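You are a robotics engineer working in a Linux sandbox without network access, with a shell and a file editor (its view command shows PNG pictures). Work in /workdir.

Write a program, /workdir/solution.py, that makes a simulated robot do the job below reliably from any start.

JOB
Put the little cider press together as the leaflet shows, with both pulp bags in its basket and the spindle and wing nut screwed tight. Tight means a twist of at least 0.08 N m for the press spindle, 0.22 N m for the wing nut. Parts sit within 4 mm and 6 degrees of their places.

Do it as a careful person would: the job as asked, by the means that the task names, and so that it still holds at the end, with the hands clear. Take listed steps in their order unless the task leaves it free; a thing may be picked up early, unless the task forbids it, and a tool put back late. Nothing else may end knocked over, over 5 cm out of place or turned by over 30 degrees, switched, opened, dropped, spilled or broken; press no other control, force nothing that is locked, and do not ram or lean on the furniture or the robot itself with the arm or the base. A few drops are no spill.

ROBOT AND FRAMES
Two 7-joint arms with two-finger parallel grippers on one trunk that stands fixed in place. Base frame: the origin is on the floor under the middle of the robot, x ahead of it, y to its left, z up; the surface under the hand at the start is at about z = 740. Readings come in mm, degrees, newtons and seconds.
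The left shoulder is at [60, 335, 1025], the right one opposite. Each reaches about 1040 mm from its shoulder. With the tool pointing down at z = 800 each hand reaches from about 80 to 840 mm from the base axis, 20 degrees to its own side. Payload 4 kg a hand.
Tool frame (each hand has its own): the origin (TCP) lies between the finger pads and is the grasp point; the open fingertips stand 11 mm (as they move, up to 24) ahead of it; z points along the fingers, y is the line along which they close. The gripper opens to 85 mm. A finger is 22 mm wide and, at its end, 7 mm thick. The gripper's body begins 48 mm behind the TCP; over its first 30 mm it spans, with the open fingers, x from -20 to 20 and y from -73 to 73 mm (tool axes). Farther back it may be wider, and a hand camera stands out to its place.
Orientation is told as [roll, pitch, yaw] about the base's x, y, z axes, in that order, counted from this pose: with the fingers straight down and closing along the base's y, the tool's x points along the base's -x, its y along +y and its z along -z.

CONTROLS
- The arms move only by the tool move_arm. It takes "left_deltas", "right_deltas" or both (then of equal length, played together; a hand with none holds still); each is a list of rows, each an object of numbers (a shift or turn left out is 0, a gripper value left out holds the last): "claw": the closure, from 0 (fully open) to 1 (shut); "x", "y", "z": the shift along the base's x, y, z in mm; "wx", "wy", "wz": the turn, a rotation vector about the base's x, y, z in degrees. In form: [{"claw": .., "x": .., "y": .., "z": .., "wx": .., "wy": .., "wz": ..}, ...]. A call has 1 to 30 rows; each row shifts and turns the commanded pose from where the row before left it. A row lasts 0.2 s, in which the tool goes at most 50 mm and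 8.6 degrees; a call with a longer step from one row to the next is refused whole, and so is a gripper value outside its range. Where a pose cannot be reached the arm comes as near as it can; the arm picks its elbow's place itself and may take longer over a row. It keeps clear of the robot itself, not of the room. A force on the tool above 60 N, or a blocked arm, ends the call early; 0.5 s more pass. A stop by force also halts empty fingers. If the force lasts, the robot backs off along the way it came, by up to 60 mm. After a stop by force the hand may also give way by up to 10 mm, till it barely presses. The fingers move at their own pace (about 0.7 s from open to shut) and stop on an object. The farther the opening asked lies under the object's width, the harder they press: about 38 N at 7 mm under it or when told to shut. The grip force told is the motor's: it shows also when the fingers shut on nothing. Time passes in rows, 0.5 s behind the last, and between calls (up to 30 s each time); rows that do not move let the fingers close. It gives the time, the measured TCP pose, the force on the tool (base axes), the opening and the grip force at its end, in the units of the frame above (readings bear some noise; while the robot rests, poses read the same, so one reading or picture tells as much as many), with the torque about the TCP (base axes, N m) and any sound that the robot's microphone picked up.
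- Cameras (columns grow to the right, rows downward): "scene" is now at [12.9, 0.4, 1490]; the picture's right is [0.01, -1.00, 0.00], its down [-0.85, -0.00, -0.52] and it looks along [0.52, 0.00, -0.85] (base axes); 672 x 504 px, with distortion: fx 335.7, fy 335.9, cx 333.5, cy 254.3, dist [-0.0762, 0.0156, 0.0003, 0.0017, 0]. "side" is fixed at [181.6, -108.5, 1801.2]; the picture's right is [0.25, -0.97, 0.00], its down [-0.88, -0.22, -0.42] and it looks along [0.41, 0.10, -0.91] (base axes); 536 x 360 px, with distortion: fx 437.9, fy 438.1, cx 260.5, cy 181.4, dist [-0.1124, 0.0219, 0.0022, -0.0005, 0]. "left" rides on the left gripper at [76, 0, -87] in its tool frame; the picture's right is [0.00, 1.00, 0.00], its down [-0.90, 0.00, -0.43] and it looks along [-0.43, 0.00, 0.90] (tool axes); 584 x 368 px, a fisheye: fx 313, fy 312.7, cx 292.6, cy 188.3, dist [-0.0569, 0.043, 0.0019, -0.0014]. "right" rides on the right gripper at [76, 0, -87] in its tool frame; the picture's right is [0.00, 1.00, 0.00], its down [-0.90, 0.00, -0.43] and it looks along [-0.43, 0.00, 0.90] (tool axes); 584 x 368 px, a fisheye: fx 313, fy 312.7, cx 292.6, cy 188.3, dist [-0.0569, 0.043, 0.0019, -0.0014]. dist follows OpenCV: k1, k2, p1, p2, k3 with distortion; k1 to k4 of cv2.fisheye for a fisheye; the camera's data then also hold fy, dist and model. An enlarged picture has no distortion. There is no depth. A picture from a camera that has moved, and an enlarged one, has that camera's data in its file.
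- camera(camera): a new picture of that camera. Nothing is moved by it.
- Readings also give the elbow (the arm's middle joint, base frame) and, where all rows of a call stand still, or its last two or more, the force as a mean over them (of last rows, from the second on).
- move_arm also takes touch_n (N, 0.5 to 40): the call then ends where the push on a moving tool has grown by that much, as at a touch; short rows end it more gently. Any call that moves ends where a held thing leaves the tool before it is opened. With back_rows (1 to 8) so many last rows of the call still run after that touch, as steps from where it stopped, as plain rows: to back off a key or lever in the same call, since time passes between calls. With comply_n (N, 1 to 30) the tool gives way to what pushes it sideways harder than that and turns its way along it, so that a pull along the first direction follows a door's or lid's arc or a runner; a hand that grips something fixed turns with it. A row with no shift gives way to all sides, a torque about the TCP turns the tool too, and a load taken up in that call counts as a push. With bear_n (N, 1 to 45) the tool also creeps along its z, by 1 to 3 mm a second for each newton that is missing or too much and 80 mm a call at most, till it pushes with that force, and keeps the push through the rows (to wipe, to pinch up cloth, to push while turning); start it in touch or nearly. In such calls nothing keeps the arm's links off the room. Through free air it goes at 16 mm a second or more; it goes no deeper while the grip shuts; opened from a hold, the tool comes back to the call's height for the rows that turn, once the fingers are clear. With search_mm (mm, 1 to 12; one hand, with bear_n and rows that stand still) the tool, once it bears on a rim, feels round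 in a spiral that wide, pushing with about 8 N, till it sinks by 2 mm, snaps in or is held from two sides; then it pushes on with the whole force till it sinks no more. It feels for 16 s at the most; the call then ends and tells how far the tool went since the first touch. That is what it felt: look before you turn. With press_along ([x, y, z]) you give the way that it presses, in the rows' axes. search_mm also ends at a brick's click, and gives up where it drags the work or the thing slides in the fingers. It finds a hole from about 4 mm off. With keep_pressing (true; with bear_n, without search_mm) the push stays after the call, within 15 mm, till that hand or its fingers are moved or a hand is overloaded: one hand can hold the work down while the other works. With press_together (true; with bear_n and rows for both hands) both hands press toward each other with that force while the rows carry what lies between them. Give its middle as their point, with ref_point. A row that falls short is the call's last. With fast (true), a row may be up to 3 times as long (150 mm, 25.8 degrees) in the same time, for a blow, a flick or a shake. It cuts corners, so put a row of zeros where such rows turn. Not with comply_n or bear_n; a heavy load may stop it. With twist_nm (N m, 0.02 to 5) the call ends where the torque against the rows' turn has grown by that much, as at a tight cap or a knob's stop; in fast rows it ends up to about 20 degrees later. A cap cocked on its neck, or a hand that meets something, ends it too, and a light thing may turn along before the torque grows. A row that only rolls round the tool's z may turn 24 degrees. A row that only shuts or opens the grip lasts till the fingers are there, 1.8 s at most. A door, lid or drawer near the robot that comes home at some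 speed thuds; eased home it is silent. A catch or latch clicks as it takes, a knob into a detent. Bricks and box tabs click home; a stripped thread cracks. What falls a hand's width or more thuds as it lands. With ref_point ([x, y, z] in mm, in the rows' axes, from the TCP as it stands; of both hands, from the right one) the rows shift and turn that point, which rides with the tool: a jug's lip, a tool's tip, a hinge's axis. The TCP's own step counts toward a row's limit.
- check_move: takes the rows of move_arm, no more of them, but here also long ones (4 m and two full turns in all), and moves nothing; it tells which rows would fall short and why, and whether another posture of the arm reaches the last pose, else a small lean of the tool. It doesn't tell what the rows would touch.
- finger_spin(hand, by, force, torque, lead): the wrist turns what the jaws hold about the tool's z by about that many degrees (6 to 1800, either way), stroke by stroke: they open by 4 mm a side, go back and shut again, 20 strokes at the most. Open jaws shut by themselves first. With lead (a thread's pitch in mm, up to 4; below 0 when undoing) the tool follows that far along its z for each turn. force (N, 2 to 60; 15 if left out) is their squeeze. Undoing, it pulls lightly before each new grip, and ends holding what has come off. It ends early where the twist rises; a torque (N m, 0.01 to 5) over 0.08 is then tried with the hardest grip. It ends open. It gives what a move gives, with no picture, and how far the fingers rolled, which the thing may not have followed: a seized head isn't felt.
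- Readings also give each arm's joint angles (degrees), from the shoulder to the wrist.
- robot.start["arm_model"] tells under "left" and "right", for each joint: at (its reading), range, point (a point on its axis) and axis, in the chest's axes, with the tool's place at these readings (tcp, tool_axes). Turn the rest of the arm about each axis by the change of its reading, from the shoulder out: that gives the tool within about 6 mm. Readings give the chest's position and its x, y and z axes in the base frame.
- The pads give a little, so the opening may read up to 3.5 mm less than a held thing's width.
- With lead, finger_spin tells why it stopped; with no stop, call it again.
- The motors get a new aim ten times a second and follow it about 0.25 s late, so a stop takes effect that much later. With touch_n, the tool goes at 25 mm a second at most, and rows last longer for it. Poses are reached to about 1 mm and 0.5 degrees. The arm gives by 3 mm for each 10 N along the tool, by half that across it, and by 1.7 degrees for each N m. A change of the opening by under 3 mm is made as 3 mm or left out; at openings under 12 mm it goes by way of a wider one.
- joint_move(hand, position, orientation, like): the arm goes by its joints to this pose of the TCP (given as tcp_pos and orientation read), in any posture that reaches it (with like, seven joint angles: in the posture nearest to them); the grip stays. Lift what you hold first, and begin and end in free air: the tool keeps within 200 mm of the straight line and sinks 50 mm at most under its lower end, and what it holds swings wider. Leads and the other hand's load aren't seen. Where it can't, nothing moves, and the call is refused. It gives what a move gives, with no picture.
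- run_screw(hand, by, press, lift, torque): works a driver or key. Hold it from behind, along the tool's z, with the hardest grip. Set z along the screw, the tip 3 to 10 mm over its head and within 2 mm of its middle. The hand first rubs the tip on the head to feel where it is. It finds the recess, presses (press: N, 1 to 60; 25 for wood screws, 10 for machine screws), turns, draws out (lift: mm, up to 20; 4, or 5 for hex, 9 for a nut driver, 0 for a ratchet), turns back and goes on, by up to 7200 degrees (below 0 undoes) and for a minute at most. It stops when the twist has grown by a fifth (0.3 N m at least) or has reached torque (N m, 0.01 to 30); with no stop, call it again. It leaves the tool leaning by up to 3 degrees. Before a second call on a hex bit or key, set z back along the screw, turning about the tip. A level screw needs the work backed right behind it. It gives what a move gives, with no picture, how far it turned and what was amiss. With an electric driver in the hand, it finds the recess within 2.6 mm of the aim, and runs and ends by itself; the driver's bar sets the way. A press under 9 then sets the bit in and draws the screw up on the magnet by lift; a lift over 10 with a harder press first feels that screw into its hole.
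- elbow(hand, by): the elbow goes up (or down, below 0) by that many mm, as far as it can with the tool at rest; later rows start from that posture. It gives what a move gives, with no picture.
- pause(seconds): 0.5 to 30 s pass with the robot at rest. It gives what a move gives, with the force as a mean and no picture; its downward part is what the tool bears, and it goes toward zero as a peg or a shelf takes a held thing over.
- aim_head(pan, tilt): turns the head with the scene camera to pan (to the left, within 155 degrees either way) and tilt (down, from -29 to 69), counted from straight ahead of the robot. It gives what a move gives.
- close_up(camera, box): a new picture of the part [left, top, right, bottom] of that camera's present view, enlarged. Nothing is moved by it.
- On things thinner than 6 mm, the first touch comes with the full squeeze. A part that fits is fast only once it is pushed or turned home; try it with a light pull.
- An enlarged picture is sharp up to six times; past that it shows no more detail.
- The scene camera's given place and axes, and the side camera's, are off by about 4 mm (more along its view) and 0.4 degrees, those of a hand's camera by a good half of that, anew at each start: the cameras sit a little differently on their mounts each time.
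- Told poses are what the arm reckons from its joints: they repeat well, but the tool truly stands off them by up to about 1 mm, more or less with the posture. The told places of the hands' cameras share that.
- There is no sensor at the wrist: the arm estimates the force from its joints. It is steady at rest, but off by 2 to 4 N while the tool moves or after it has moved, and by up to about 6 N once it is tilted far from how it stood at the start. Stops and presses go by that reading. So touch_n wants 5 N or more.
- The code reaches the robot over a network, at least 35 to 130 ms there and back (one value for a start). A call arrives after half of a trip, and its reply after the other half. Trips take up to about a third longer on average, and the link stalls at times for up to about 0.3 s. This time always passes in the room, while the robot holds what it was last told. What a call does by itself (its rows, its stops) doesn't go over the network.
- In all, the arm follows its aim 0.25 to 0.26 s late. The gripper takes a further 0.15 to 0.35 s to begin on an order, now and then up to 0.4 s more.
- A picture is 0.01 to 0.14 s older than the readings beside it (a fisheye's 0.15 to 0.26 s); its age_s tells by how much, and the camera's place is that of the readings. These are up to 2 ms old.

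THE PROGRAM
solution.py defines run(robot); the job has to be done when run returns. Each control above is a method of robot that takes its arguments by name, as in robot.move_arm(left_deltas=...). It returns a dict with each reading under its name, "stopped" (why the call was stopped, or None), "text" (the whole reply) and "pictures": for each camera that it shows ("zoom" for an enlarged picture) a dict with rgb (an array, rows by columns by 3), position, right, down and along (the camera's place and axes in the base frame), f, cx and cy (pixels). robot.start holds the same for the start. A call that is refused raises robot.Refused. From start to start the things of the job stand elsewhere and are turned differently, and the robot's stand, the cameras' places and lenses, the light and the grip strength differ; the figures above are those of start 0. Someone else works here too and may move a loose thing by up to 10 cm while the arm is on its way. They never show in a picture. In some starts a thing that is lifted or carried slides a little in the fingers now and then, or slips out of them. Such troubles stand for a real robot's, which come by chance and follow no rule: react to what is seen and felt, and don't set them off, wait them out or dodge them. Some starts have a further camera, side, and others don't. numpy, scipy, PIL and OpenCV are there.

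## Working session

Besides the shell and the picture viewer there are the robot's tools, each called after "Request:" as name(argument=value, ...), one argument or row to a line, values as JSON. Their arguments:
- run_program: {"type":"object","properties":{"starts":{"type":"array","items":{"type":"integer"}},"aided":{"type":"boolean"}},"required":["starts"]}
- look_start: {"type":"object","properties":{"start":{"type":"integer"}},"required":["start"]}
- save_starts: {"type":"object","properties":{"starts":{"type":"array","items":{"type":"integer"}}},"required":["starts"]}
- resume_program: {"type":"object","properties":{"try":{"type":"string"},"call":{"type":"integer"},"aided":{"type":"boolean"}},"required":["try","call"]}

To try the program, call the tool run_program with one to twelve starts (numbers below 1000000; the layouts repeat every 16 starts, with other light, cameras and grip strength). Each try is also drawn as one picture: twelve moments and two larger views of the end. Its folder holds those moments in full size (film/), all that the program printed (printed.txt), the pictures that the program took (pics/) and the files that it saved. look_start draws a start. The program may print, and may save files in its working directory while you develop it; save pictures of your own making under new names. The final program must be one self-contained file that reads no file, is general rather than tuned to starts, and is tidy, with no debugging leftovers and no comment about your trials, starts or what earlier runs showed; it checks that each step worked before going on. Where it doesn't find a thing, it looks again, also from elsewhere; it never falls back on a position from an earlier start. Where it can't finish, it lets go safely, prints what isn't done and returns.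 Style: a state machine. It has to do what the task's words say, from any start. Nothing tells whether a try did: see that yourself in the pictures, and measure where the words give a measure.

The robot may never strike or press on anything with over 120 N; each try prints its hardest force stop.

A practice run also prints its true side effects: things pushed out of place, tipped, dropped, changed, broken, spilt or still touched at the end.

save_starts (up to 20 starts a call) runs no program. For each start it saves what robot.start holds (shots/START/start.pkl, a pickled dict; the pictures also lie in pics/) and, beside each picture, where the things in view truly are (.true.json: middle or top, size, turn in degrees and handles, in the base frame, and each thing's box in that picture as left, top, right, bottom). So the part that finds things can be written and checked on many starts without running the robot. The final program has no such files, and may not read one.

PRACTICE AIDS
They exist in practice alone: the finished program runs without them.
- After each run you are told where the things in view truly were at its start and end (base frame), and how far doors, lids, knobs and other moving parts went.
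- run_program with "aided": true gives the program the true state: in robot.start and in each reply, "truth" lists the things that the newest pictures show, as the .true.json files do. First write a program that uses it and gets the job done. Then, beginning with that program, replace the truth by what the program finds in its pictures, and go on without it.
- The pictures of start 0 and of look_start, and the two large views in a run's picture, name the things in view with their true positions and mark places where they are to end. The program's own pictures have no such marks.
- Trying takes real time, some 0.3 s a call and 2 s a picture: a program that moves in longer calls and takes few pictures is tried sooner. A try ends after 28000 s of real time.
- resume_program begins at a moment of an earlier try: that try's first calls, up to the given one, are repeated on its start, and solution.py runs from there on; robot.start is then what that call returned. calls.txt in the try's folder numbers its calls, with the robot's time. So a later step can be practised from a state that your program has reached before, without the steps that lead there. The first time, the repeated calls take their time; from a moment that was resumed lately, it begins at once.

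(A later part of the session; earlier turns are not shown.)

```bash
cd /workdir; cat dev/mk.sh dev/dbg.py dev/wrap.py dev/e14.py /tmp/ed.py; cat dev/vis.py; wc -l dev/fake.py
```

```text
#!/bin/bash
# usage: mk.sh [statefile] [extra python line]
cd /workdir; cat src/[a-z]_*.py dev/dbg.py dev/wrap.py > solution.py
if [ -n "$1" ]; then n=$(basename $1 | cut -c3-6 | sed 's/^0*//'); echo "RESUME=($n,'$(base64 -w0 $1)')" >> solution.py; echo "resume at call $n"; fi
[ -n "$2" ] && echo "$2" >> solution.py
python3 -m pyflakes solution.py 2>/dev/null | head; python3 -c "import solution"

import pickle as _pk
def ps(p): return '(%.1f %.1f %.1f yaw %.1f tilt %.1f)'%(*p.p,p.yaw,p.tilt)
def rnd(x,n=1): return np.round(np.array(x,float),n).tolist()
def draw(view,prisms,pose,im=None,col=(0,255,0)):
    if im is None: im=view.rgb[:,:,::-1].copy()
    P,_,_,_=contour(prisms,pose,view.eye); P=pose(P); P=P[view.shows(P)]
    for u in view.project(P): cv2.circle(im,tuple(np.round(u*16).astype(int)),12,col,-1,cv2.LINE_AA,4)
    return im
def keep(name,view,*bodies):
    im=view.rgb[:,:,::-1].copy()
    for (pr,po),c in zip(bodies,[(0,255,0),(255,255,0),(255,0,255),(0,255,255)]*9): draw(view,pr,po,im,c)
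    cv2.imwrite(name+'.png',im)
    d=dict(view.__dict__); d['cache']={}
    def enc(x):
        if isinstance(x,Pose): return ('P',x.p,x.R)
        if isinstance(x,Prism): return ('Q',x.__dict__)
        if isinstance(x,View): return ('V',{k:enc(v) for k,v in dict(x.__dict__,cache={}).items()})
        if isinstance(x,(list,tuple)): return [enc(y) for y in x]
        return x
    _pk.dump(({k:enc(v) for k,v in d.items()},enc(bodies)),open(name+'.vw','wb'))
def tr(link,name,near):
    t=[t for t in link.readings.get('truth',[]) if name in t['name']]
    if not t: return None
    t=min(t,key=lambda t:np.linalg.norm(np.array(t['centre'])-near)); return t['centre'],t['yaw'],t['tilt']
def extra(link): return [l for l in link.readings['text'].split('\n') if not l.startswith(('left_','right_','chest','head','t:','left joints','right joints'))]
def watchdog(cpu_seconds=60):
    """Ends a practice run whose program computes that long without calling the robot."""
    import threading,time,os,sys,traceback
    main=threading.get_ident(); state={'t':time.process_time()}
    def loop():
        while True:
            time.sleep(5)
            if time.process_time()-state['t']>cpu_seconds:
                print('WATCHDOG',''.join(traceback.format_stack(sys._current_frames()[main])),flush=True)
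                import ctypes; ctypes.pythonapi.PyThreadState_SetAsyncExc(ctypes.c_ulong(main),ctypes.py_object(SystemExit)); time.sleep(10); os._exit(3)
    threading.Thread(target=loop,daemon=True).start()
    inner=Link.call
    def call(self,name,**a):
        state['t']=time.process_time()
        return inner(self,name,**a)
    Link.call=call

# ======== dev wrapper
import time as _time, io as _io, base64 as _b64, sys as _sys
KINDS={k.name:k for k in (PAN,LEAFLET,RACK,HOLDER,STAVE,HOOP,SPINDLE,BAG,BOARD,BLOCK,WASHER,NUT)}
_n={'calls':0,'pic':0,'t0':_time.time()}
import builtins as _bi
def print(*a,**k):
    k.pop('flush',None)
    with open('log.txt','a') as f: _bi.print(*a,file=f,**k)
    if str(a[0]).startswith(('Trouble','Not done','The press','pan','TIME','WATCH')): _bi.print('#%d'%_n['calls'],*a,**k)
def _dump(job,state):
    class P(_pk.Pickler):
        def persistent_id(s,o):
            if isinstance(o,Kind): return ('K',o.name)
            if isinstance(o,Link): return ('L',)
            if isinstance(o,View): return ('V',)
            if isinstance(o,type) and o.__name__ in globals() and o.__module__==Pose.__module__: return ('C',o.__name__)
    def enc(o,memo):
        if id(o) in memo: return ('ref',memo[id(o)])
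        if isinstance(o,Kind): return ('K',o.name)
        if isinstance(o,Link): return ('L',)
        if isinstance(o,(View,Exception)): return None
        if isinstance(o,list): return ('list',[enc(x,memo) for x in o])
        if isinstance(o,tuple): return ('tuple',[enc(x,memo) for x in o])
        if isinstance(o,(Job,Bench,Arm,Thing,Pose,Stance,Plan,Seat,Grip)):
            memo[id(o)]=n=len(memo); return ('obj',n,type(o).__name__,{k:enc(v,memo) for k,v in o.__dict__.items() if k!='lens'})
        return ('raw',o)
    _pk.dump((state.name,enc(job,{})),open('st%04d_%s.pk'%(_n['calls'],state.name),'wb'))
def _load(data,link):
    name,tree=_pk.loads(data); memo={}
    def dec(t):
        if t is None: return None
        k=t[0]
        if k=='ref': return memo[t[1]]
        if k=='K': return KINDS[t[1]]
        if k=='L': return link
        if k=='list': return [dec(x) for x in t[1]]
        if k=='tuple': return tuple(dec(x) for x in t[1])
        if k=='raw': return t[1]
        c=globals()[t[2]]; o=memo[t[1]]=c.__new__(c)
        for a,v in t[3].items(): o.__dict__[a]=dec(v)
        return o
    return State[name],dec(tree)
def _rel(a,b):
    e=a.inverse()*b; return '%s %s'%(rnd(e.p),rnd(turn_vector(e.R)))
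def cmp(link,th,own=False):
    t=tr(link,th.kind.name.split()[-1],th.middle) if th.kind in (STAVE,HOOP,BAG,BOARD,BLOCK) else None
    if not t: return ''
    return 'TRUE-est %s yaw %.0f tilt %.0f/%.1f'%(rnd((th.pose.R.T if own else np.eye(3))@(np.array(t[0])-th.middle),1 if own else 0),wrap(t[1]+90*(th.kind is STAVE)-th.pose.yaw,th.kind.period or 1),t[2],th.pose.tilt)
_seen={}
def _new(e):
    import re; k=re.sub(r'[-\d.]+','',e); _seen[k]=_seen.get(k,0)+1
    return _seen[k]<2 or any(w in e.lower() for w in ('sound','thud','crack','heard','click','rolled','since'))
def instrument():
    watchdog(90); last={}
    inner=Link.call
    def call(self,name,**a):
        if _time.time()-_n['t0']>LIMIT_S: print('TIME LIMIT'); raise SystemExit
        _n['calls']+=1; r=inner(self,name,**a); last['link']=self
        if a.get('twist_nm'): h='left' if 'left_deltas' in a else 'right'; print('      #%d twist T%s z%.1f'%(_n['calls'],r[h+'_wrist_torque'],r[h+'_tcp_pos'][2]))
        ex=[e for e in extra(self) if e and not e.startswith(('stopped in row','ran ')) and 'of its own' not in e and _new(e)]
        if r.get('stopped') or ex:
            h='left' if 'left_deltas' in a or a.get('hand')=='left' else 'right'
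            print('      #%d stop[%s] %s F%s T%s z%.1f %s'%(_n['calls'],h[0],str(r.get('stopped'))[:50],r.get(h+'_wrist_force'),r.get(h+'_wrist_torque'),self.readings[h+'_tcp_pos'][2],str(ex)[:200] if ex else ''))
        return r
    Link.call=call
    g=globals(); fit0=fit
    def fit_(view,prisms,pose,*a,**k):
        r=fit0(view,prisms,pose,*a,**k); fn=_sys._getframe(1).f_code.co_name
        if fn in('sight','look_at_pan'):
            print('      #%d %s %s q%.2f'%(_n['calls'],fn,_rel(pose,r[0]),r[1])); keep('v%04d_%s'%(_n['calls'],fn),view,(prisms,r[0]))
        if fn=='attempt': last['v']=view; last.setdefault('q',[]).append(round(r[1],2))
        return r
    g['fit']=fit_
    lal=Job.look_at_load
    def look_at_load(self,arm,*a):
        b=arm.hold; last.clear(); lal(self,arm,*a); v=last['v']; L=arm.load; piv=Pose.at(z=10)
        e=piv.inverse()*L.local*b.inverse()*piv
        print('      #%d load %s %s q%s %s'%(_n['calls'],rnd(e.p),rnd(turn_vector(e.R)),(last['q'][0],max(last['q']),len(last['q'])),cmp(self.link,L))); keep('v%04d_load'%_n['calls'],v,(L.kind.shape,v.tool*L.local),(L.kind.shape,v.tool*b))
    Job.look_at_load=look_at_load
    ms=match_seated
    def ms_(view,kind,place,axis):
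        p,q=ms(view,kind,place,axis); L=last['link']
        print('      #%d seated %s %s q%.2f %s'%(_n['calls'],kind.name,_rel(place,p),q,cmp(L,Thing(kind,place),True))); keep('v%04d_check'%_n['calls'],view,(kind.shape,p),(kind.shape,place)); return p,q
    g['match_seated']=ms_
    find0=Search.find
    def find(self,kind,**k):
        t,s=find0(self,kind,**k)
        if hasattr(self.view,'tool'):
            print('      #%d find %s %.2f %s'%(_n['calls'],kind.name,s,t and ps(t.pose))); keep('v%04d_find'%_n['calls'],self.view,*([(kind.shape,t.pose)] if t else []))
        else: last.setdefault('sv',[]).append('%s %.2f'%(kind.name[-6:],s))
        return t,s
    Search.find=find
    sv=Bench.survey
    def survey(self,view):
        last['sv']=[]; sv(self,view); print('      survey',', '.join(last['sv'])); keep('v%04d_survey'%_n['calls'],view,*[(t.kind.shape,t.pose) for t in self.things])
    Bench.survey=survey
    mp=match_pan
    def match_pan_(view,shape,pose,*a):
        p,q=mp(view,shape,pose,*a); print('      #%d pan %s q%.2f'%(_n['calls'],ps(p),q)); keep('v%04d_pan'%_n['calls'],view,(shape,p)); return p,q
    g['match_pan']=match_pan_
    for st in State:
        if st is State.END: continue
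        def make(st,f):
            def w(self):
                _dump(self,st); P=self.plan
                if st is not State.CHOOSE: print('#%d t%.0f r%.0f %s %s'%(_n['calls'],self.link.readings['t'],_time.time()-_n['t0'],st.name,'%s %s %s'%(P.part.kind.name,P.arm.name,ps(P.part.pose)) if P and st is State.PICK else ''),flush=True)
                _n['tr']=_n.get('tr',0)+(st is State.RECOVER)
                if _n['tr']>MAXTR: return State.END
                if st.name==STOP_AT[0] and STOP_AT[1](self): return State.END
                r=f(self)
                if st is State.CALIBRATE: print('      level %.1f pan %s shift %s mounts %s'%(self.bench.level,ps(self.bench.pan.pose),rnd(self.scene_shift),[rnd(a.mount,2) for a in self.arms]))
                return r
            return w
        setattr(Job,st.name.lower(),make(st,getattr(Job,st.name.lower())))
    lo=Job.lower
    def lower(self,force):
        r=lo(self,force); print('      lower',r,rnd(self.offset())); return r
    Job.lower=lower
MAXTR=99; LIMIT_S=5400; STOP_AT=(None,None); RESUME=None
def run(robot):
    instrument()
    if RESUME:
        st=dict(robot.start); st.update(robot.pause(seconds=0.5)); pics={}
        for c in ('left','right'): pics.update(robot.camera(camera=c)['pictures'])
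        st['pictures']=pics; _n['calls']=RESUME[0]+3
        class RB:
            start=st; Refused=robot.Refused
            def __getattr__(s,n): return getattr(robot,n)
        fresh=Job(RB()); state,job=_load(_b64.b64decode(RESUME[1]),fresh.link)
        for o,f in [(job,fresh),(job.bench,fresh.bench)]+list(zip(job.arms,fresh.arms)):
            for k,v in f.__dict__.items(): o.__dict__.setdefault(k,v)
        if state is not State.SURVEY: job.bench.overview=job.overview()
        job.run(state)
    else: job=Job(robot); job.run()
    print('pan',job.bench.pan and ps(job.bench.pan.pose),'calls',_n['calls'],'t',job.link.readings['t'],'real %.0f'%(_time.time()-_n['t0']))

def run(robot):
    instrument(); job=Job(robot); B=job.bench; L=job.link
    st=State.SURVEY
    while st is not State.CHOOSE: st=getattr(job,st.name.lower())()
    B.steps=B.steps[2:]+B.steps[:2]
    global STOP_AT; STOP_AT=('CHOOSE',lambda j:j.bench.open_seats()[0][0].kind is BOARD)
    global MAXTR; MAXTR=2
    job.run(st)
import os; os.chdir('/workdir')
def sub(f,a,b,n=1):
    s=open(f).read(); assert s.count(a)>=1,(f,a); open(f,'w').write(s.replace(a,b) if n==0 else s.replace(a,b,n))
def between(f,a,b,new):
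    s=open(f).read(); i=s.index(a); j=s.index(b,i) if b else len(s); open(f,'w').write(s[:i]+new+s[j:])
A,B,C,D,E,F,G=['src/'+n+'.py' for n in ('a_geom','b_vision','c_parts','d_arm','e_search','f_bench','g_job')]; W='dev/wrap.py'
import sys,pickle,glob
for f in sorted(glob.glob('/workdir/src/[a-z]_*.py')): exec(compile(open(f).read(),f,'exec'))
def load(f): return pickle.load(open(f,'rb'))
def draw(view,prisms,pose,im=None,col=(0,255,0),sc=1):
    if im is None: im=cv2.resize(view.rgb[:,:,::-1],None,fx=sc,fy=sc,interpolation=cv2.INTER_CUBIC).copy()
    P,_,_,_=contour(prisms,pose,view.eye); P=pose(P); P=P[view.shows(P)]
    for u in view.project(P): cv2.circle(im,tuple(np.round(((u+.5)*sc-.5)*16).astype(int)),14,col,-1,cv2.LINE_AA,4)
    return im
def ps(p): return '(%.1f %.1f %.1f yaw %.1f tilt %.1f)'%(*p.p,p.yaw,p.tilt)
def ortho(v,pose,z,half,sc,gain=1.,grid=10):
    n=int(2*half*sc); g=(np.arange(n)+.5)/sc-half; u,w=np.meshgrid(g,-g)
    im=sample(v.rgb,v.project(pose(np.dstack([u,w,np.full_like(u,z)]))))[:,:,::-1]
    im=np.clip(im*float(gain),0,255).astype(np.uint8).copy()
    if grid:
        for x in np.arange(-int(half//grid)*grid,half,grid):
            for y in np.arange(-int(half//grid)*grid,half,grid): cv2.circle(im,(int((x+half)*sc),int((half-y)*sc)),1 if (x and y) else 2,(0,255,0),-1)
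    return im
def tri(obs):
    A=np.zeros((3,3));b=np.zeros(3)
    for v,uv in obs:
        d=unit(v.on_level(uv,v.eye[2]-100)-v.eye); M=np.eye(3)-np.outer(d,d); A+=M;b+=M@v.eye
    return np.round(np.linalg.solve(A,b),1)
def loadvw(f):
    d,bodies=pickle.load(open(f,'rb'))
    def dec(x):
        if isinstance(x,tuple) and len(x)==3 and isinstance(x[0],str) and x[0]=='P': return Pose(x[1],x[2])
        if isinstance(x,tuple) and len(x)==2 and isinstance(x[0],str) and x[0]=='Q':
            q=Prism.__new__(Prism); q.levels=[]; q.__dict__.update(x[1]); return q
        if isinstance(x,tuple) and len(x)==2 and isinstance(x[0],str) and x[0]=='V':
            w=View.__new__(View); w.__dict__.update({k:dec(y) for k,y in x[1].items()}); return w
        if isinstance(x,list): return [dec(y) for y in x]
        return x
    v=View.__new__(View); v.twins=[]; v.__dict__.update({k:dec(x) for k,x in d.items()})
    return v,dec(bodies)
def rnd(x,n=1): return np.round(np.array(x,float),n).tolist()
import json
def truth(s):
    out=[]
    for t in json.load(open(f'/workdir/shots/{s%16}/pics/000_scene.true.json'))['things']:
        n=[k for k in ('pan','stave','hoop','bag','board','block') if k in t['name']][0]
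        p=Pose.at(t['centre'][0],t['centre'][1],t['foot_top_z'][0],t['yaw']+(90 if n=='stave' else 0))
        if n=='pan': p=p*Pose.at(0,12)
        if n=='board': p=p*Pose.at(-24)
        out.append((n,p))
    return out
KINDS={k.name:k for k in (PAN,LEAFLET,RACK,HOLDER,STAVE,HOOP,SPINDLE,BAG,BOARD,BLOCK,WASHER,NUT)}
def state(f):
    name,tree=pickle.load(open(f,'rb')); memo={}
    def dec(t):
        if t is None: return None
        k=t[0]
        if k=='ref': return memo[t[1]]
        if k=='K': return KINDS[t[1]]
        if k=='L': return None
        if k=='list': return [dec(x) for x in t[1]]
        if k=='tuple': return tuple(dec(x) for x in t[1])
        if k=='raw': return t[1]
        c=globals()[t[2]]; o=memo[t[1]]=c.__new__(c)
        for a,v in t[3].items(): o.__dict__[a]=dec(v)
        return o
    return dec(tree)
def states(run,name='*'): return sorted(glob.glob(f'/workdir/runs/{run}/st*_{name}.pk'))
96 dev/fake.py
```

```bash
cd /workdir; for f in runs/03[0-4]*/log.txt runs/02*/log.txt; do grep -B4 "has left the fingers" $f | cut -c1-220 | sed "s|^|$(echo $f | cut -d/ -f2) |"; done | head -120
```

```text
034_start64 #170 t298 r455 PICK stave left (520.4 282.7 746.1 yaw -0.0 tilt 0.0)
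034_start64       #172 find rack 1.69 (493.3 257.4 740.1 yaw -0.1 tilt 0.0)
034_start64 #176 t310 r469 SEAT 
034_start64       #178 stop[l] stopped in row 4 (left hand): the held thing left  F[-0.3, -2.2, -1.2] T[0.47, -0.14, -0.02] z998.8 
034_start64 Trouble while the robot puts the part into its seat: the stave has left the fingers.
034_start68 #543 t1066 r1743 PICK block right (493.0 -365.6 740.0 yaw 172.2 tilt 0.0)
034_start68       #548 find block 1.77 (491.5 -370.9 740.0 yaw 175.0 tilt 0.0)
034_start68 #552 t1085 r1765 SET_DOWN 
034_start68       #554 stop[r] stopped in row 5 (right hand): the held thing left F[1.0, -0.2, -2.3] T[0.22, 0.03, 0.15] z903.9 ['heard: thud']
034_start68 Trouble while the robot sets the part down within the builder's reach: the block has left the fingers.
034_start68 --
034_start68 #625 t1189 r1917 PICK washer right (652.3 -140.0 740.0 yaw 0.0 tilt 0.0)
034_start68       #629 find washer 1.45 (648.1 -142.1 740.0 yaw 0.0 tilt 0.0)
034_start68 #633 t1208 r1935 SET_DOWN 
034_start68       #635 stop[r] stopped in row 5 (right hand): the held thing left F[3.1, 0.1, -2.8] T[-0.05, 0.54, 0.21] z897.2 ['heard: thud']
034_start68 Trouble while the robot sets the part down within the builder's reach: the washer has left the fingers.
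034_start68 --
034_start68 #684 t1268 r2047 PICK wing nut right (350.6 -281.3 740.0 yaw 76.0 tilt 0.0)
034_start68       #688 find wing nut 1.40 (347.0 -284.9 740.0 yaw 76.2 tilt 0.0)
034_start68 #692 t1284 r2066 SET_DOWN 
034_start68       #694 stop[r] stopped in row 10 (right hand): the held thing lef F[1.4, -1.2, -1.7] T[0.11, 0.17, 0.19] z904.7 ['heard: thud']
034_start68 Trouble while the robot sets the part down within the builder's reach: the wing nut has left the fingers.
034_start72 #586 t1096 r1711 PICK block right (453.6 -387.7 739.4 yaw 10.8 tilt 0.0)
034_start72       #590 find block 1.69 (452.4 -391.3 739.4 yaw 11.8 tilt 0.0)
034_start72 #594 t1112 r1729 SET_DOWN 
034_start72       #596 stop[r] stopped in row 8 (right hand): the held thing left F[-0.6, -0.6, -0.8] T[0.11, -0.19, 0.08] z903.3 ['heard: thud']
034_start72 Trouble while the robot sets the part down within the builder's reach: the block has left the fingers.
034_start75 #268 t442 r679 PICK hoop left (738.1 487.7 739.6 yaw 0.0 tilt 0.0)
034_start75       #272 find hoop 1.42 (735.5 487.0 739.6 yaw 0.0 tilt 0.0)
034_start75 #276 t472 r709 SEAT 
034_start75       #277 stop[l] stopped in row 7 (left hand): the held thing left  F[-1.5, -1.0, 0.8] T[0.17, -0.16, 0.14] z946.8 ['heard: thud']
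034_start75 Trouble while the robot puts the part into its seat: the hoop has left the fingers.
034_start75 --
034_start75 #419 t869 r1368 PICK pulp bag left (700.0 480.0 739.6 yaw -150.0 tilt 0.0)
034_start75       #423 find pulp bag 1.64 (701.6 480.4 739.6 yaw -150.7 tilt 0.0)
034_start75 #430 t885 r1387 SEAT 
034_start75       #431 stop[l] stopped in row 7 (left hand): the held thing left  F[0.0, 1.0, 0.4] T[-0.11, 0.07, 0.19] z1007.3 ['heard: thud']
034_start75 Trouble while the robot puts the part into its seat: the pulp bag has left the fingers.
034_start79 #148 t261 r384 PICK stave left (521.3 383.9 746.5 yaw 0.2 tilt 0.0)
034_start79       #150 find rack 1.71 (494.3 408.3 740.5 yaw -0.0 tilt 0.0)
034_start79 #154 t272 r397 SEAT 
034_start79       #156 stop[l] stopped in row 6 (left hand): the held thing left  F[-2.0, -1.1, 0.3] T[0.09, -0.14, -0.04] z1027.6 ['heard: thud']
034_start79 Trouble while the robot puts the part into its seat: the stave has left the fingers.
029_start51 #657 t1184 r1849 PICK block right (599.7 -300.0 739.5 yaw 126.3 tilt 0.0)
029_start51       #661 find block 1.37 (597.8 -299.4 739.5 yaw 124.7 tilt 0.0)
029_start51 #668 t1203 r1868 SET_DOWN 
029_start51       #671 stop[r] stopped in row 4 (right hand): the held thing left F[-1.4, -2.9, 1.6] T[0.28, -0.2, 0.09] z833.0 ['stopped in row 4 (right hand): the held thing left the tool; the commanded pose is now the measured on
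029_start51 Trouble while the robot sets the part down within the builder's reach: the block has left the fingers.
029_start55 #298 t508 r778 PICK hoop left (662.9 350.1 740.3 yaw 0.0 tilt 0.0)
029_start55       #302 find hoop 1.44 (660.4 348.3 740.3 yaw 0.0 tilt 0.0)
029_start55 #308 t528 r798 SEAT 
029_start55       #309 stop[l] stopped in row 5 (left hand): the held thing left  F[0.0, 1.0, -1.3] T[-0.3, 0.04, 0.01] z909.7 ['stopped in row 5 (left hand): the held thing left the tool; the commanded pose is now the measured one'
029_start55 Trouble while the robot puts the part into its seat: the hoop has left the fingers.
029_start55 --
029_start55 #718 t1326 r2034 PICK washer left (480.3 -179.2 740.3 yaw 0.0 tilt 0.0)
029_start55       #722 find washer 1.35 (480.4 -179.6 740.3 yaw 0.0 tilt 0.0)
029_start55 #726 t1338 r2048 SEAT 
029_start55       #727 stop[l] stopped in row 7 (left hand): the held thing left  F[0.6, -0.1, -0.9] T[-0.07, 0.16, -0.03] z952.0 ['stopped in row 7 (left hand): the held thing left the tool; the commanded pose is now the measured o
029_start55 Trouble while the robot puts the part into its seat: the washer has left the fingers.
```

```bash
cd /workdir; ls runs/034_start75 | tail -30; tail -40 runs/034_start65/log.txt | cut -c1-220; cat dev/fake.py
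```

```text
v0490_find.png
v0490_find.vw
v0492_find.png
v0492_find.vw
v0494_find.png
v0494_find.vw
v0504_survey.png
v0504_survey.vw
v0506_pan.png
v0506_pan.vw
v0508_find.png
v0508_find.vw
v0510_find.png
v0510_find.vw
v0512_find.png
v0512_find.vw
v0522_survey.png
v0522_survey.vw
v0524_pan.png
v0524_pan.vw
v0526_find.png
v0526_find.vw
v0528_find.png
v0528_find.vw
v0530_find.png
v0530_find.vw
v0532_find.png
v0532_find.vw
v0534_find.png
v0534_find.vw
      survey pan 1.47, lp bag 1.08, board 1.88, board 0.87, block 1.69, block 1.43, ng nut 1.57, washer 1.24
#469 t945 r1483 FIND_PAN 
      #471 pan (516.6 171.9 740.0 yaw -113.1 tilt 0.0) q0.46
      #473 pan (517.0 172.3 740.0 yaw -89.7 tilt 0.0) q0.59
#473 t960 r1502 PICK pulp bag left (473.9 23.9 740.0 yaw 109.7 tilt 0.0)
      #477 find pulp bag 0.77 (493.4 13.4 740.0 yaw 102.1 tilt 0.0)
Trouble while the robot takes the part: the pulp bag is not where it was seen.
#477 t969 r1512 RECOVER 
#478 t972 r1514 SURVEY 
      survey pan 1.49, lp bag 0.86, board 1.86, board 1.76, block 1.67, block 1.44, ng nut 1.56, washer 1.22
#487 t977 r1531 FIND_PAN 
      #489 pan (517.2 171.5 740.0 yaw -95.4 tilt 0.0) q0.56
#489 t987 r1542 SEEK 
      #492 find pulp bag 0.00 None
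      #494 find pulp bag 0.00 None
      #496 find pulp bag 0.00 None
      #498 find pulp bag 0.00 None
      #501 find pulp bag 0.00 None
      #503 find pulp bag 0.00 None
      #505 find pulp bag 0.00 None
      #507 find pulp bag 0.00 None
Trouble while the robot looks for a missing thing with the hands' cameras: no pulp bag is to be seen.
#507 t1022 r1585 RECOVER 
#508 t1024 r1587 SURVEY 
      survey pan 1.48, lp bag 1.25, board 1.85, board 0.82, block 1.42, block 1.07, ng nut 1.58, washer 1.23
#517 t1027 r1600 FIND_PAN 
      #519 pan (517.5 171.1 740.0 yaw -95.6 tilt 0.0) q0.55
#519 t1035 r1610 PICK pulp bag left (450.1 14.9 740.0 yaw -71.6 tilt 0.0)
      #521 find pulp bag 0.00 None
Trouble while the robot takes the part: the pulp bag is not where it was seen.
#521 t1039 r1614 RECOVER 
#522 t1041 r1616 SURVEY 
      survey pan 1.48, lp bag 1.12, board 1.86, board 0.83, block 1.67, block 1.40, ng nut 1.58, washer 1.23
#531 t1046 r1632 FIND_PAN 
      #533 pan (517.1 172.2 740.0 yaw -95.3 tilt 0.0) q0.56
#533 t1054 r1642 PICK pulp bag left (475.5 24.3 740.0 yaw 110.4 tilt 0.0)
      #535 find pulp bag 0.77 (494.4 13.4 740.0 yaw 104.2 tilt 0.0)
Trouble while the robot takes the part: the pulp bag is not where it was seen.
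#535 t1058 r1647 RECOVER 
pan (517.2 171.5 740.0 yaw -95.4 tilt 0.0) calls 535 t 1057.9 real 1647
"""Kinematic stand-in: checks the planner on the 16 layouts."""
exec(open('/workdir/dev/vis.py').read())
import time,builtins
def print(*a,**k):
    if not str(a[0]).startswith('The press'): builtins.print(*a,**k)
EXTRA={0:((666,169),(537,-332),(858,-354)),1:((618,327),(663,-168),(446,-276)),2:((715,219),(753,-228),(490,-100)),3:((621,275),(687,33),(457,-155)),5:((558,311),(632,-194),(330,-100)),6:((664,313),(745,-251),(605,-238)),7:((670,222),(600,-130),(561,-256)),9:((670,218),(588,-106),(446,-38)),10:((623,316),(539,1),(615,-259)),11:((725,364),(704,-140),(736,-5)),14:((716,203),(839,-357),(586,-330)),15:((674,315),(761,-85),(757,-233)),
 4:((570,300),(680,-200),(480,-220)),8:((667,266),(650,-380),(640,-60)),12:((610,350),(560,-300),(400,-200)),13:((660,230),(600,-350),(720,-80))}
class Fake:
    class Refused(Exception): pass
    def __init__(s,st):
        s.start=st; s.r=dict(st); s.t=0; s.calls=0
    def move_arm(s,left_deltas=None,right_deltas=None,**o):
        h='left' if left_deltas else 'right'; rows=left_deltas or right_deltas; r=s.r; s.calls+=1
        assert 1<=len(rows)<=30
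        p=np.array(r[h+'_tcp_pos'],float); R=Rotation.from_euler('xyz',r[h+'_orientation'],degrees=True).as_matrix(); stop=None
        for row in rows:
            d=vec(*[row.get(k,0) for k in 'xyz']); w=vec(*[row.get(k,0) for k in ('wx','wy','wz')])
            assert norm(d)<=50 and norm(w)<=8.6,row
            p=p+d; R=turn(w)@R; s.t+=max(.2,norm(d)/25*('touch_n' in o))
            if 'claw' in row:
                op=float(np.interp(row['claw'],[0,.25,.5,.7,.85,1],[85.2,64.3,42.4,25.2,12.4,0])); s.t+=.8
                r[h+'_opening']=op if op>1 or not J.plan else J.plan.grip.width
            if 'touch_n' in o and J.floor(h,p,R): stop='touch'; break
        if 'twist_nm' in o: stop='torque twist'; p[2]-=17*('bear_n' in o)
        s.t+=.6
        r[h+'_tcp_pos']=p; r[h+'_orientation']=Rotation.from_matrix(R).as_euler('xyz',degrees=True)
        A=J.arms[h=='right']; pose=Pose(p,R@TOOL_DOWN); w=A.wrist(pose); r[h+'_elbow']=(w+A.shoulder)/2+UP*200
        ja=list(r[h+'_joint angles']); ja[6]=180-A.roll(A.stance_for(pose)); r[h+'_joint angles']=ja
        return dict(r,stopped=stop)
    def finger_spin(s,**o): return dict(s.r,stopped='twist')
class J2(Job):
    def floor(s,h,p,R):
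        A=s.arms[h=='right']; pose=Pose(p,R@TOOL_DOWN)
        if not A.load: return s.st in('calibrate','pull_pan') and pose(vec(0,0,24))[2]<776
        foot=(pose*A.load.local).p
        if s.st=='seat' and A.load.kind is not BAG:
            sp=s.bench.pan.pose(s.plan.goal.p); return norm(flat(foot-sp))<15 and foot[2]<sp[2]+s.plan.seat.release+3*(norm(flat(foot-sp))>6)
        return s.st=='set_down' and foot[2]<740
    def survey(s):
        for a in s.arms: s.park(a)
        return s.onward()
    def pan_sightings(s,arm,vp):
        ok=[bool(s.look_from_above(arm,s.bench.pan.pose(vec(0,0,54)),125,d,r)) for d,r in vp]
        if sum(ok)<.6*len(ok): raise Trouble('views %s %s'%(arm.name,ok))
    def calibrate(s):
        s.pan_sightings(s.arms[0],[(260,(40,70)),(180,(110,130)),(250,(180,200)),(180,(250,230)),(230,(320,290))])
        s.touch_pan_floor(s.arms[0],s.bench.pan.pose.p,bearing(s.bench.pan.pose.p-s.arms[0].shoulder)+175); s.rise(s.arms[0],30)
        s.pan_sightings(s.arms[1],[(270,(30,60)),(200,(100,70)),(240,(190,150))]); s.builder,s.helper=s.arms; s.pan_is_sure=True; return State.PULL_PAN
    def sight(s,*a): pass
    def look_at_load(s,*a): pass
    def look_at_pan(s,*a): pass
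class V:
    screens=[]
    def clutter(s,sp,r): return np.zeros(len(sp))
Arm.look=lambda s,*a: V()
match_pan=lambda v,sh,p,*a:(p,1.)
match_seated=lambda v,k,p,a:(p*Pose.at(yaw=-8*(k is BAG and J.corrections==0 and RUNS%3==0)),1.)
fit=lambda v,sh,p,*a,**k:(p,1.)
def layout(n):
    T=truth(n); c=np.mean([p.p for k,p in T if k=='stave'],0)
    L=[(dict(pan=PAN,hoop=HOOP,bag=BAG,board=BOARD,block=BLOCK)[k],p) for k,p in T if k!='stave']
    return [(RACK,Pose.at(c[0],c[1],740))]+L+[(k,Pose.at(*p,740,n*37*(k is NUT))) for k,p in zip((HOLDER,NUT,WASHER),EXTRA[n])]
ALL=[layout(n) for n in range(16)]
def random_layout(seed):
    g=np.random.default_rng(seed); a,b=ALL[g.integers(16)],ALL[g.integers(16)]; d=a[0][1].p-b[0][1].p
    rel=np.array([(p*Pose(k.middle)).p-L[0][1].p for L in ALL for k,p in L if k in (BAG,BOARD,BLOCK,NUT,WASHER)])[:,:2]; H=hull(rel)
    out=[(k,p.shifted(d)*Pose.at(yaw=g.uniform(0,360)*(k is PAN))) for k,p in b if k in (RACK,PAN,HOOP,HOLDER)]
    c=a[0][1].p
    for k in (BAG,BAG,BOARD,BOARD,BLOCK,BLOCK,NUT,WASHER):
        for _ in range(3000):
            xy=g.uniform(rel.min(0),rel.max(0)); p=Pose.at(*(c[:2]+xy),740,g.uniform(0,360))*Pose(-flat(k.middle))
            far=min(norm(flat(p(k.middle)-vec(60,s*335,0))) for s in (1,-1))
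            if inset(H,xy)>0 and far<FAR[k] and p(k.corners)[:,0].min()>c[0]-115 and gap_to([Thing(*o) for o in out],p(k.skin)).min()>GAP: break
        out.append((k,p))
    return out
FAR={k:max(min(norm(flat(p(k.middle)-vec(60,s*335,0))) for s in (1,-1)) for L in ALL for q,p in L if q in (BAG,BOARD,BLOCK,NUT,WASHER)) for k in (BAG,BOARD,BLOCK,NUT,WASHER)}
GAP=18
if sys.argv[1]=='stats':
    print(FAR[BAG]); print(sorted(round(gap_to([Thing(*o) for o in L if o[1] is not p],p(k.skin)).min()) for L in ALL for k,p in L if k in FAR)); print([(rnd(L[0][1].p[:2],0),[rnd(p.p[:2]-L[0][1].p[:2],0) for k,p in L if k is PAN]) for L in ALL]); sys.exit()
RUNS=0
for n in map(int,sys.argv[1:]):
    RUNS+=1; L=ALL[n] if n<16 else random_layout(n); R=Fake(load(f'/workdir/shots/{n%16}/start.pkl')); J=J2(R); B=J.bench; B.overview=V()
    for k,p in L: B.add(k,p)
    c=L[0][1].p; o=hull(np.vstack([t.corners for t in B.things])); B.area=hull(np.vstack([o,o*[0,1]+[c[0]-120,0]]))
    B.add(LEAFLET,Pose.at(c[0]+360,c[1]-250,740)*LEAFLET.rest)
    st=State.SURVEY; log=[]; t0=time.time(); bad=''
    for i in range(200):
        if st is State.END: break
        J.st=st.name.lower()
        try: nx=getattr(J,J.st)()
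        except Trouble as e:
            bad='TROUBLE %s %s %s pan %s'%(J.st,e,[ps(t.pose) for t in B.spare(B.open_seats()[0][0].kind)][:2] if B.open_seats() else '',ps(B.pan.pose)); break
        if st is State.CHOOSE and nx is State.PICK and J.plan.part.kind is not STAVE:
            P=J.plan; log.append('%s:%s%s'%(P.part.kind.name[-5:],P.arm.name[0],'' if P.seat else '>(%.0f,%.0f)L%.0f'%(*P.goal.p[:2],norm(P.pick.lean))))
        st=nx
    print(n,bad or 'ok','%.0fs cpu %.0f'%(R.t,time.time()-t0),' '.join(l for l in log if '>' in l),flush=True)
```

```bash
cd /workdir; grep -n "PICK pulp" -A22 runs/034_start65/log.txt | sed -n 1,75p | cut -c1-210; cat /tmp/s1.py; timeout 200 python3 /tmp/s1.py 2>&1 | tail -32
```

```text
119:#342 t747 r1220 PICK pulp bag left (663.3 91.6 740.0 yaw 7.9 tilt 0.0)
120-      #346 find pulp bag 1.86 (663.6 91.5 740.0 yaw 8.1 tilt 0.0)
121-#357 t774 r1247 SEAT 
122-      #363 load [-0.2, 0.4, -0.6] [0.1, -0.2, -0.3] q(0.73, 0.73, 14) TRUE-est [-0.0, -0.0, -1.0] yaw -0 tilt 0/0.3
123-      #364 look_at_pan [0.0, -0.1, 0.0] [0.0, 0.0, 0.7] q0.59
124-      lower True [0.4, 0.4, 42.2]
125-#373 t799 r1283 CHECK 
126-      #375 seated pulp bag [-1.9, -0.0, -0.2] [-0.1, 0.0, -0.5] q0.78 TRUE-est [-1.7, -0.7, -0.0] yaw -0 tilt 0/0.0
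127-      #377 seated pulp bag [-1.6, 0.9, 0.4] [-0.9, 0.2, -0.5] q0.84 TRUE-est [-1.7, -0.7, -0.0] yaw -0 tilt 0/0.0
128:#377 t804 r1291 PICK pulp bag right (640.9 -56.1 740.0 yaw 151.0 tilt 0.0)
129-      #381 find pulp bag 1.78 (638.9 -55.2 740.0 yaw 149.5 tilt 0.0)
130-#387 t825 r1311 SET_DOWN 
131-      #393 load [-0.7, -0.4, 0.8] [-0.2, -0.8, 0.2] q(0.9, 0.91, 14) TRUE-est [0.0, -1.0, 0.0] yaw 1 tilt 0/0.8
132-      #395 stop[r] stopped in row 6 (right hand): the force on the to F[-0.4, -0.8, -2.4] T[0.07, -0.08, -0.06] z841.2 
133:#397 t839 r1330 PICK pulp bag left (540.0 -80.0 740.0 yaw 120.0 tilt 0.0)
134-      #401 find pulp bag 1.56 (541.5 -82.6 740.0 yaw 120.2 tilt 0.0)
135-#410 t862 r1353 SEAT 
136-      #416 load [-0.3, -0.2, 0.0] [0.2, -0.0, -0.4] q(0.72, 0.72, 14) TRUE-est [-1.0, 1.0, 1.0] yaw 0 tilt 0/0.2
137-      #417 look_at_pan [0.1, -0.5, 0.0] [0.0, 0.0, 0.3] q0.52
138-      lower True [-0.1, 0.5, 42.3]
139-#426 t887 r1387 CHECK 
140-      #428 seated pulp bag [-2.7, -12.4, 0.1] [0.1, 0.0, -22.1] q0.42 TRUE-est [-4.0, -7.8, 7.0] yaw -13 tilt 15/0.0
141-      #430 seated pulp bag [-4.4, -7.1, -0.2] [0.0, -0.2, -12.6] q0.40 TRUE-est [-4.0, -7.8, 7.0] yaw -13 tilt 15/0.0
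142-Trouble while the robot looks how the part sits: the pulp bag is not in its seat.
143-#430 t892 r1396 RECOVER 
144-#431 t894 r1398 SURVEY 
145-      survey pan 1.51, lp bag 1.28, board 1.85, board 0.87, block 1.44, block 1.08, ng nut 1.57, washer 1.24
146-#440 t900 r1413 FIND_PAN 
147-      #442 pan (517.0 171.9 740.0 yaw -73.7 tilt 0.0) q0.53
148:#442 t908 r1422 PICK pulp bag left (450.1 14.8 740.0 yaw -71.6 tilt 0.0)
149-      #444 find pulp bag 0.00 None
150-Trouble while the robot takes the part: the pulp bag is not where it was seen.
151-#444 t911 r1427 RECOVER 
152-#445 t914 r1429 SURVEY 
153-      survey pan 1.32, lp bag 1.11, board 1.85, board 1.75, block 1.69, block 1.43, ng nut 1.56, washer 1.24
154-#454 t919 r1445 FIND_PAN 
155-      #456 pan (517.1 171.7 740.0 yaw -95.0 tilt 0.0) q0.54
156:#456 t927 r1455 PICK pulp bag left (578.4 282.0 740.0 yaw -17.7 tilt 0.0)
157-      #459 find pulp bag 0.00 None
158-Trouble while the robot takes the part: the pulp bag is not where it was seen.
159-#459 t936 r1465 RECOVER 
160-#460 t938 r1467 SURVEY 
161-      survey pan 1.47, lp bag 1.08, board 1.88, board 0.87, block 1.69, block 1.43, ng nut 1.57, washer 1.24
162-#469 t945 r1483 FIND_PAN 
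163-      #471 pan (516.6 171.9 740.0 yaw -113.1 tilt 0.0) q0.46
164-      #473 pan (517.0 172.3 740.0 yaw -89.7 tilt 0.0) q0.59
165:#473 t960 r1502 PICK pulp bag left (473.9 23.9 740.0 yaw 109.7 tilt 0.0)
166-      #477 find pulp bag 0.77 (493.4 13.4 740.0 yaw 102.1 tilt 0.0)
167-Trouble while the robot takes the part: the pulp bag is not where it was seen.
168-#477 t969 r1512 RECOVER 
169-#478 t972 r1514 SURVEY 
170-      survey pan 1.49, lp bag 0.86, board 1.86, board 1.76, block 1.67, block 1.44, ng nut 1.56, washer 1.22
171-#487 t977 r1531 FIND_PAN 
172-      #489 pan (517.2 171.5 740.0 yaw -95.4 tilt 0.0) q0.56
173-#489 t987 r1542 SEEK 
174-      #492 find pulp bag 0.00 None
175-      #494 find pulp bag 0.00 None
176-      #496 find pulp bag 0.00 None
177-      #498 find pulp bag 0.00 None
178-      #501 find pulp bag 0.00 None
179-      #503 find pulp bag 0.00 None
180-      #505 find pulp bag 0.00 None
181-      #507 find pulp bag 0.00 None
182-Trouble while the robot looks for a missing thing with the hands' cameras: no pulp bag is to be seen.
183-#507 t1022 r1585 RECOVER 
184-#508 t1024 r1587 SURVEY 
185-      survey pan 1.48, lp bag 1.25, board 1.85, board 0.82, block 1.42, block 1.07, ng nut 1.58, washer 1.23
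186-#517 t1027 r1600 FIND_PAN 
187-      #519 pan (517.5 171.1 740.0 yaw -95.6 tilt 0.0) q0.55
188:#519 t1035 r1610 PICK pulp bag left (450.1 14.9 740.0 yaw -71.6 tilt 0.0)
189-      #521 find pulp bag 0.00 None
190-Trouble while the robot takes the part: the pulp bag is not where it was seen.
191-#521 t1039 r1614 RECOVER 
192-#522 t1041 r1616 SURVEY 
193-      survey pan 1.48, lp bag 1.12, board 1.86, board 0.83, block 1.67, block 1.40, ng nut 1.58, washer 1.23
exec(open('/workdir/dev/vis.py').read())
import re,os
for d in sorted(glob.glob('runs/03[34]_start*')):
    n=int(d.split('start')[1]); L=open(d+'/log.txt').read().split('\n'); tp=[p for k,p in truth(n) if k=='pan'][0]; done=[]
    for f in states(d[5:],'CHECK'):
        j=state(f)
        if j.plan.part.kind is not BAG: continue
        c=int(os.path.basename(f)[2:6]); key=tuple(j.plan.seat.pose.p)
        if key in done: continue
        done.append(key)
        i=[k for k,l in enumerate(L) if l.startswith('#%d '%c) and 'CHECK' in l][0]
        m=re.search(r'TRUE-est (\[.*?\]) yaw (\S+) tilt (\d+)',L[i+1]); e=np.array(eval(m[1]))
        ld=[l for l in L[i-8:i] if ' load ' in l][-1]; le=np.array(eval(re.search(r'TRUE-est (\[.*?\])',ld)[1])); lr=re.search(r'load (\[.*?\] \[.*?\])',ld)[1]
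        place=j.bench.pan.pose*j.plan.goal; pe=place.R.T@(j.bench.pan.pose.p-tp.p); sg=1 if j.plan.grip.yaw==0 else -1
        a=j.plan.arm; held=(place*Pose.at(z=42.5)).inverse()*Pose()
        print(d[5:],'g%4d'%(sg*1),'act-aim',rnd(e[:2]),'aim-true',rnd(pe[:2]),'act-true',rnd(e[:2]+pe[:2]),'yaw',m[2],'t',m[3],'loaderr',rnd((place.R.T@le)[:2]),lr,'placeyaw %.0f'%place.yaw)
033_start16 g  -1 act-aim [-2.8, 2.6] aim-true [0.8, -0.3] act-true [-2.0, 2.3] yaw -0 t 0 loaderr [-1.0, 0.1] [-0.3, -0.0, -0.1] [0.3, -0.2, -0.0] placeyaw 8
033_start19 g  -1 act-aim [-1.7, -1.0] aim-true [-0.3, 1.0] act-true [-2.0, 0.0] yaw -0 t 0 loaderr [-1.0, -0.3] [0.2, -0.2, 1.9] [0.2, -0.7, -0.0] placeyaw -15
033_start19 g   1 act-aim [-2.5, 0.8] aim-true [0.3, -1.0] act-true [-2.2, -0.2] yaw 1 t 0 loaderr [1.0, 0.3] [1.6, 0.2, -2.2] [-0.1, -0.7, -0.4] placeyaw 165
033_start23 g   1 act-aim [-1.9, -1.2] aim-true [-29.0, -4.7] act-true [-30.9, -5.9] yaw 1 t 0 loaderr [2.0, -0.0] [0.7, -0.0, -2.2] [-0.3, -0.8, 0.1] placeyaw 1
033_start23 g   1 act-aim [-0.9, -1.0] aim-true [28.8, 4.8] act-true [27.9, 3.8] yaw -0 t 0 loaderr [2.0, -1.0] [0.8, 0.4, -0.3] [-0.4, -0.6, -0.1] placeyaw -179
033_start27 g  -1 act-aim [-1.7, -3.7] aim-true [-0.1, 0.9] act-true [-1.8, -2.8] yaw -2 t 0 loaderr [1.4, -1.7] [-1.0, -0.2, 0.0] [0.2, 0.3, -0.3] placeyaw -66
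033_start27 g   1 act-aim [-2.6, 1.9] aim-true [0.1, -0.9] act-true [-2.5, 1.0] yaw 1 t 0 loaderr [1.3, 0.5] [-0.3, -0.0, -0.1] [0.2, -0.7, 0.0] placeyaw 114
033_start33 g  -1 act-aim [-2.3, 0.3] aim-true [-0.1, 0.5] act-true [-2.4, 0.8] yaw 1 t 0 loaderr [0.0, 0.0] [-0.9, 0.0, -0.5] [0.1, 0.1, 0.1] placeyaw -92
033_start33 g   1 act-aim [-1.6, 0.2] aim-true [0.1, -0.5] act-true [-1.5, -0.3] yaw -0 t 0 loaderr [2.0, 1.1] [0.3, -0.1, 0.4] [-0.0, -1.0, 0.2] placeyaw 88
033_start36 g  -1 act-aim [-1.3, -0.9] aim-true [-0.7, -0.3] act-true [-2.0, -1.2] yaw -1 t 0 loaderr [1.0, -0.1] [-0.6, -0.1, -0.6] [0.2, 0.1, 0.3] placeyaw 5
033_start36 g  -1 act-aim [-3.4, 1.7] aim-true [0.7, 0.3] act-true [-2.7, 2.0] yaw -1 t 0 loaderr [-0.9, 1.1] [-0.7, 0.3, -0.0] [0.3, 0.3, -0.3] placeyaw -175
034_start65 g  -1 act-aim [-1.7, -0.7] aim-true [-0.8, 1.5] act-true [-2.5, 0.8] yaw -0 t 0 loaderr [0.0, 0.0] [-0.2, 0.4, -0.6] [0.1, -0.2, -0.3] placeyaw -92
034_start65 g   1 act-aim [-4.0, -7.8] aim-true [0.8, -1.5] act-true [-3.2, -9.3] yaw -13 t 15 loaderr [1.0, 1.0] [-0.3, -0.2, 0.0] [0.2, -0.0, -0.4] placeyaw 88
034_start67 g  -1 act-aim [-1.6, 0.8] aim-true [-0.7, 0.2] act-true [-2.3, 1.0] yaw -1 t 0 loaderr [1.0, 0.3] [-0.7, -0.2, -0.6] [-0.0, 0.1, 0.7] placeyaw -15
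034_start67 g   1 act-aim [-2.7, -1.0] aim-true [0.7, -0.2] act-true [-2.0, -1.2] yaw -0 t 0 loaderr [0.0, 0.0] [0.3, 0.2, 0.1] [0.0, -0.8, -0.2] placeyaw 165
034_start68 g  -1 act-aim [-2.4, -0.3] aim-true [0.5, 0.3] act-true [-1.9, 0.0] yaw 3 t 0 loaderr [-3.1, -0.8] [0.4, 0.2, -0.2] [0.2, 0.3, -0.2] placeyaw 4
034_start68 g  -1 act-aim [-2.5, 3.3] aim-true [-0.1, -0.2] act-true [-2.6, 3.1] yaw 3 t 0 loaderr [0.1, 1.0] [-0.6, 0.3, -0.4] [0.1, -0.1, -0.2] placeyaw -176
034_start70 g  -1 act-aim [-2.0, 1.7] aim-true [0.1, -0.9] act-true [-1.9, 0.8] yaw 1 t 0 loaderr [0.0, 0.0] [-0.5, 0.1, -1.1] [-0.0, -0.2, -0.3] placeyaw -85
034_start70 g   1 act-aim [-2.8, -0.9] aim-true [-0.1, 0.9] act-true [-2.9, 0.0] yaw 2 t 0 loaderr [1.0, -0.1] [-0.2, -0.6, 0.1] [0.0, 0.1, -0.8] placeyaw 95
034_start72 g  -1 act-aim [-3.0, -1.1] aim-true [0.6, 1.0] act-true [-2.4, -0.1] yaw 0 t 0 loaderr [-1.9, -0.5] [-0.1, 0.1, -0.5] [-0.1, -0.7, -0.0] placeyaw -15
034_start72 g   1 act-aim [-2.2, 0.8] aim-true [-0.6, -1.0] act-true [-2.8, -0.2] yaw -2 t 0 loaderr [1.7, 1.5] [1.0, 0.0, -1.8] [-0.0, -0.6, -0.4] placeyaw 165
034_start73 g  -1 act-aim [-1.7, -0.5] aim-true [-1.1, -0.0] act-true [-2.8, -0.5] yaw 0 t 0 loaderr [2.0, 0.4] [-0.9, -0.2, -0.6] [-0.0, 0.1, -0.1] placeyaw -12
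034_start73 g   1 act-aim [-2.2, -3.8] aim-true [1.1, 0.0] act-true [-1.1, -3.8] yaw -4 t 0 loaderr [0.0, 0.0] [0.4, -0.4, -2.1] [0.2, -0.1, 0.4] placeyaw 168
034_start75 g  -1 act-aim [-2.5, 1.4] aim-true [0.2, -0.7] act-true [-2.3, 0.7] yaw -1 t 0 loaderr [0.0, 0.0] [-0.8, -0.1, -0.5] [0.1, -0.1, -0.2] placeyaw -65
034_start76 g   1 act-aim [-1.0, 0.6] aim-true [-0.9, -0.0] act-true [-1.9, 0.6] yaw 0 t 0 loaderr [2.2, -0.3] [1.5, -0.2, -1.2] [0.1, -0.7, -0.5] placeyaw -109
034_start76 g  -1 act-aim [-2.7, 0.9] aim-true [0.9, 0.0] act-true [-1.8, 0.9] yaw -1 t 0 loaderr [-1.3, 0.6] [-0.3, -0.2, -0.5] [-0.0, -0.2, 0.3] placeyaw 71
034_start77 g   1 act-aim [-2.2, 1.2] aim-true [0.4, 0.3] act-true [-1.8, 1.5] yaw -2 t 0 loaderr [-0.0, -1.0] [-0.4, 0.3, 0.6] [0.2, -0.7, 0.0] placeyaw -89
034_start77 g   1 act-aim [-1.8, 0.9] aim-true [-0.4, -0.3] act-true [-2.2, 0.6] yaw 1 t 0 loaderr [1.0, 1.0] [-0.2, -0.4, 0.3] [0.2, 0.0, -0.1] placeyaw 91
034_start78 g  -1 act-aim [-1.8, 0.3] aim-true [-0.4, 0.6] act-true [-2.2, 0.9] yaw -0 t 0 loaderr [1.0, -0.1] [-0.2, 0.1, -0.9] [-0.0, -0.0, 0.1] placeyaw -83
034_start78 g   1 act-aim [-2.3, 3.4] aim-true [0.4, -0.6] act-true [-1.9, 2.8] yaw 5 t 0 loaderr [-0.9, 1.1] [0.3, -0.3, 0.3] [0.2, -0.2, 0.0] placeyaw 97
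```

```bash
cd /workdir; diff -rq src /tmp/src_bak6; ls /tmp/src_bak*/ -d
```

```text
/tmp/src_bak1/
/tmp/src_bak2/
/tmp/src_bak3/
/tmp/src_bak4/
/tmp/src_bak5/
/tmp/src_bak6/
```

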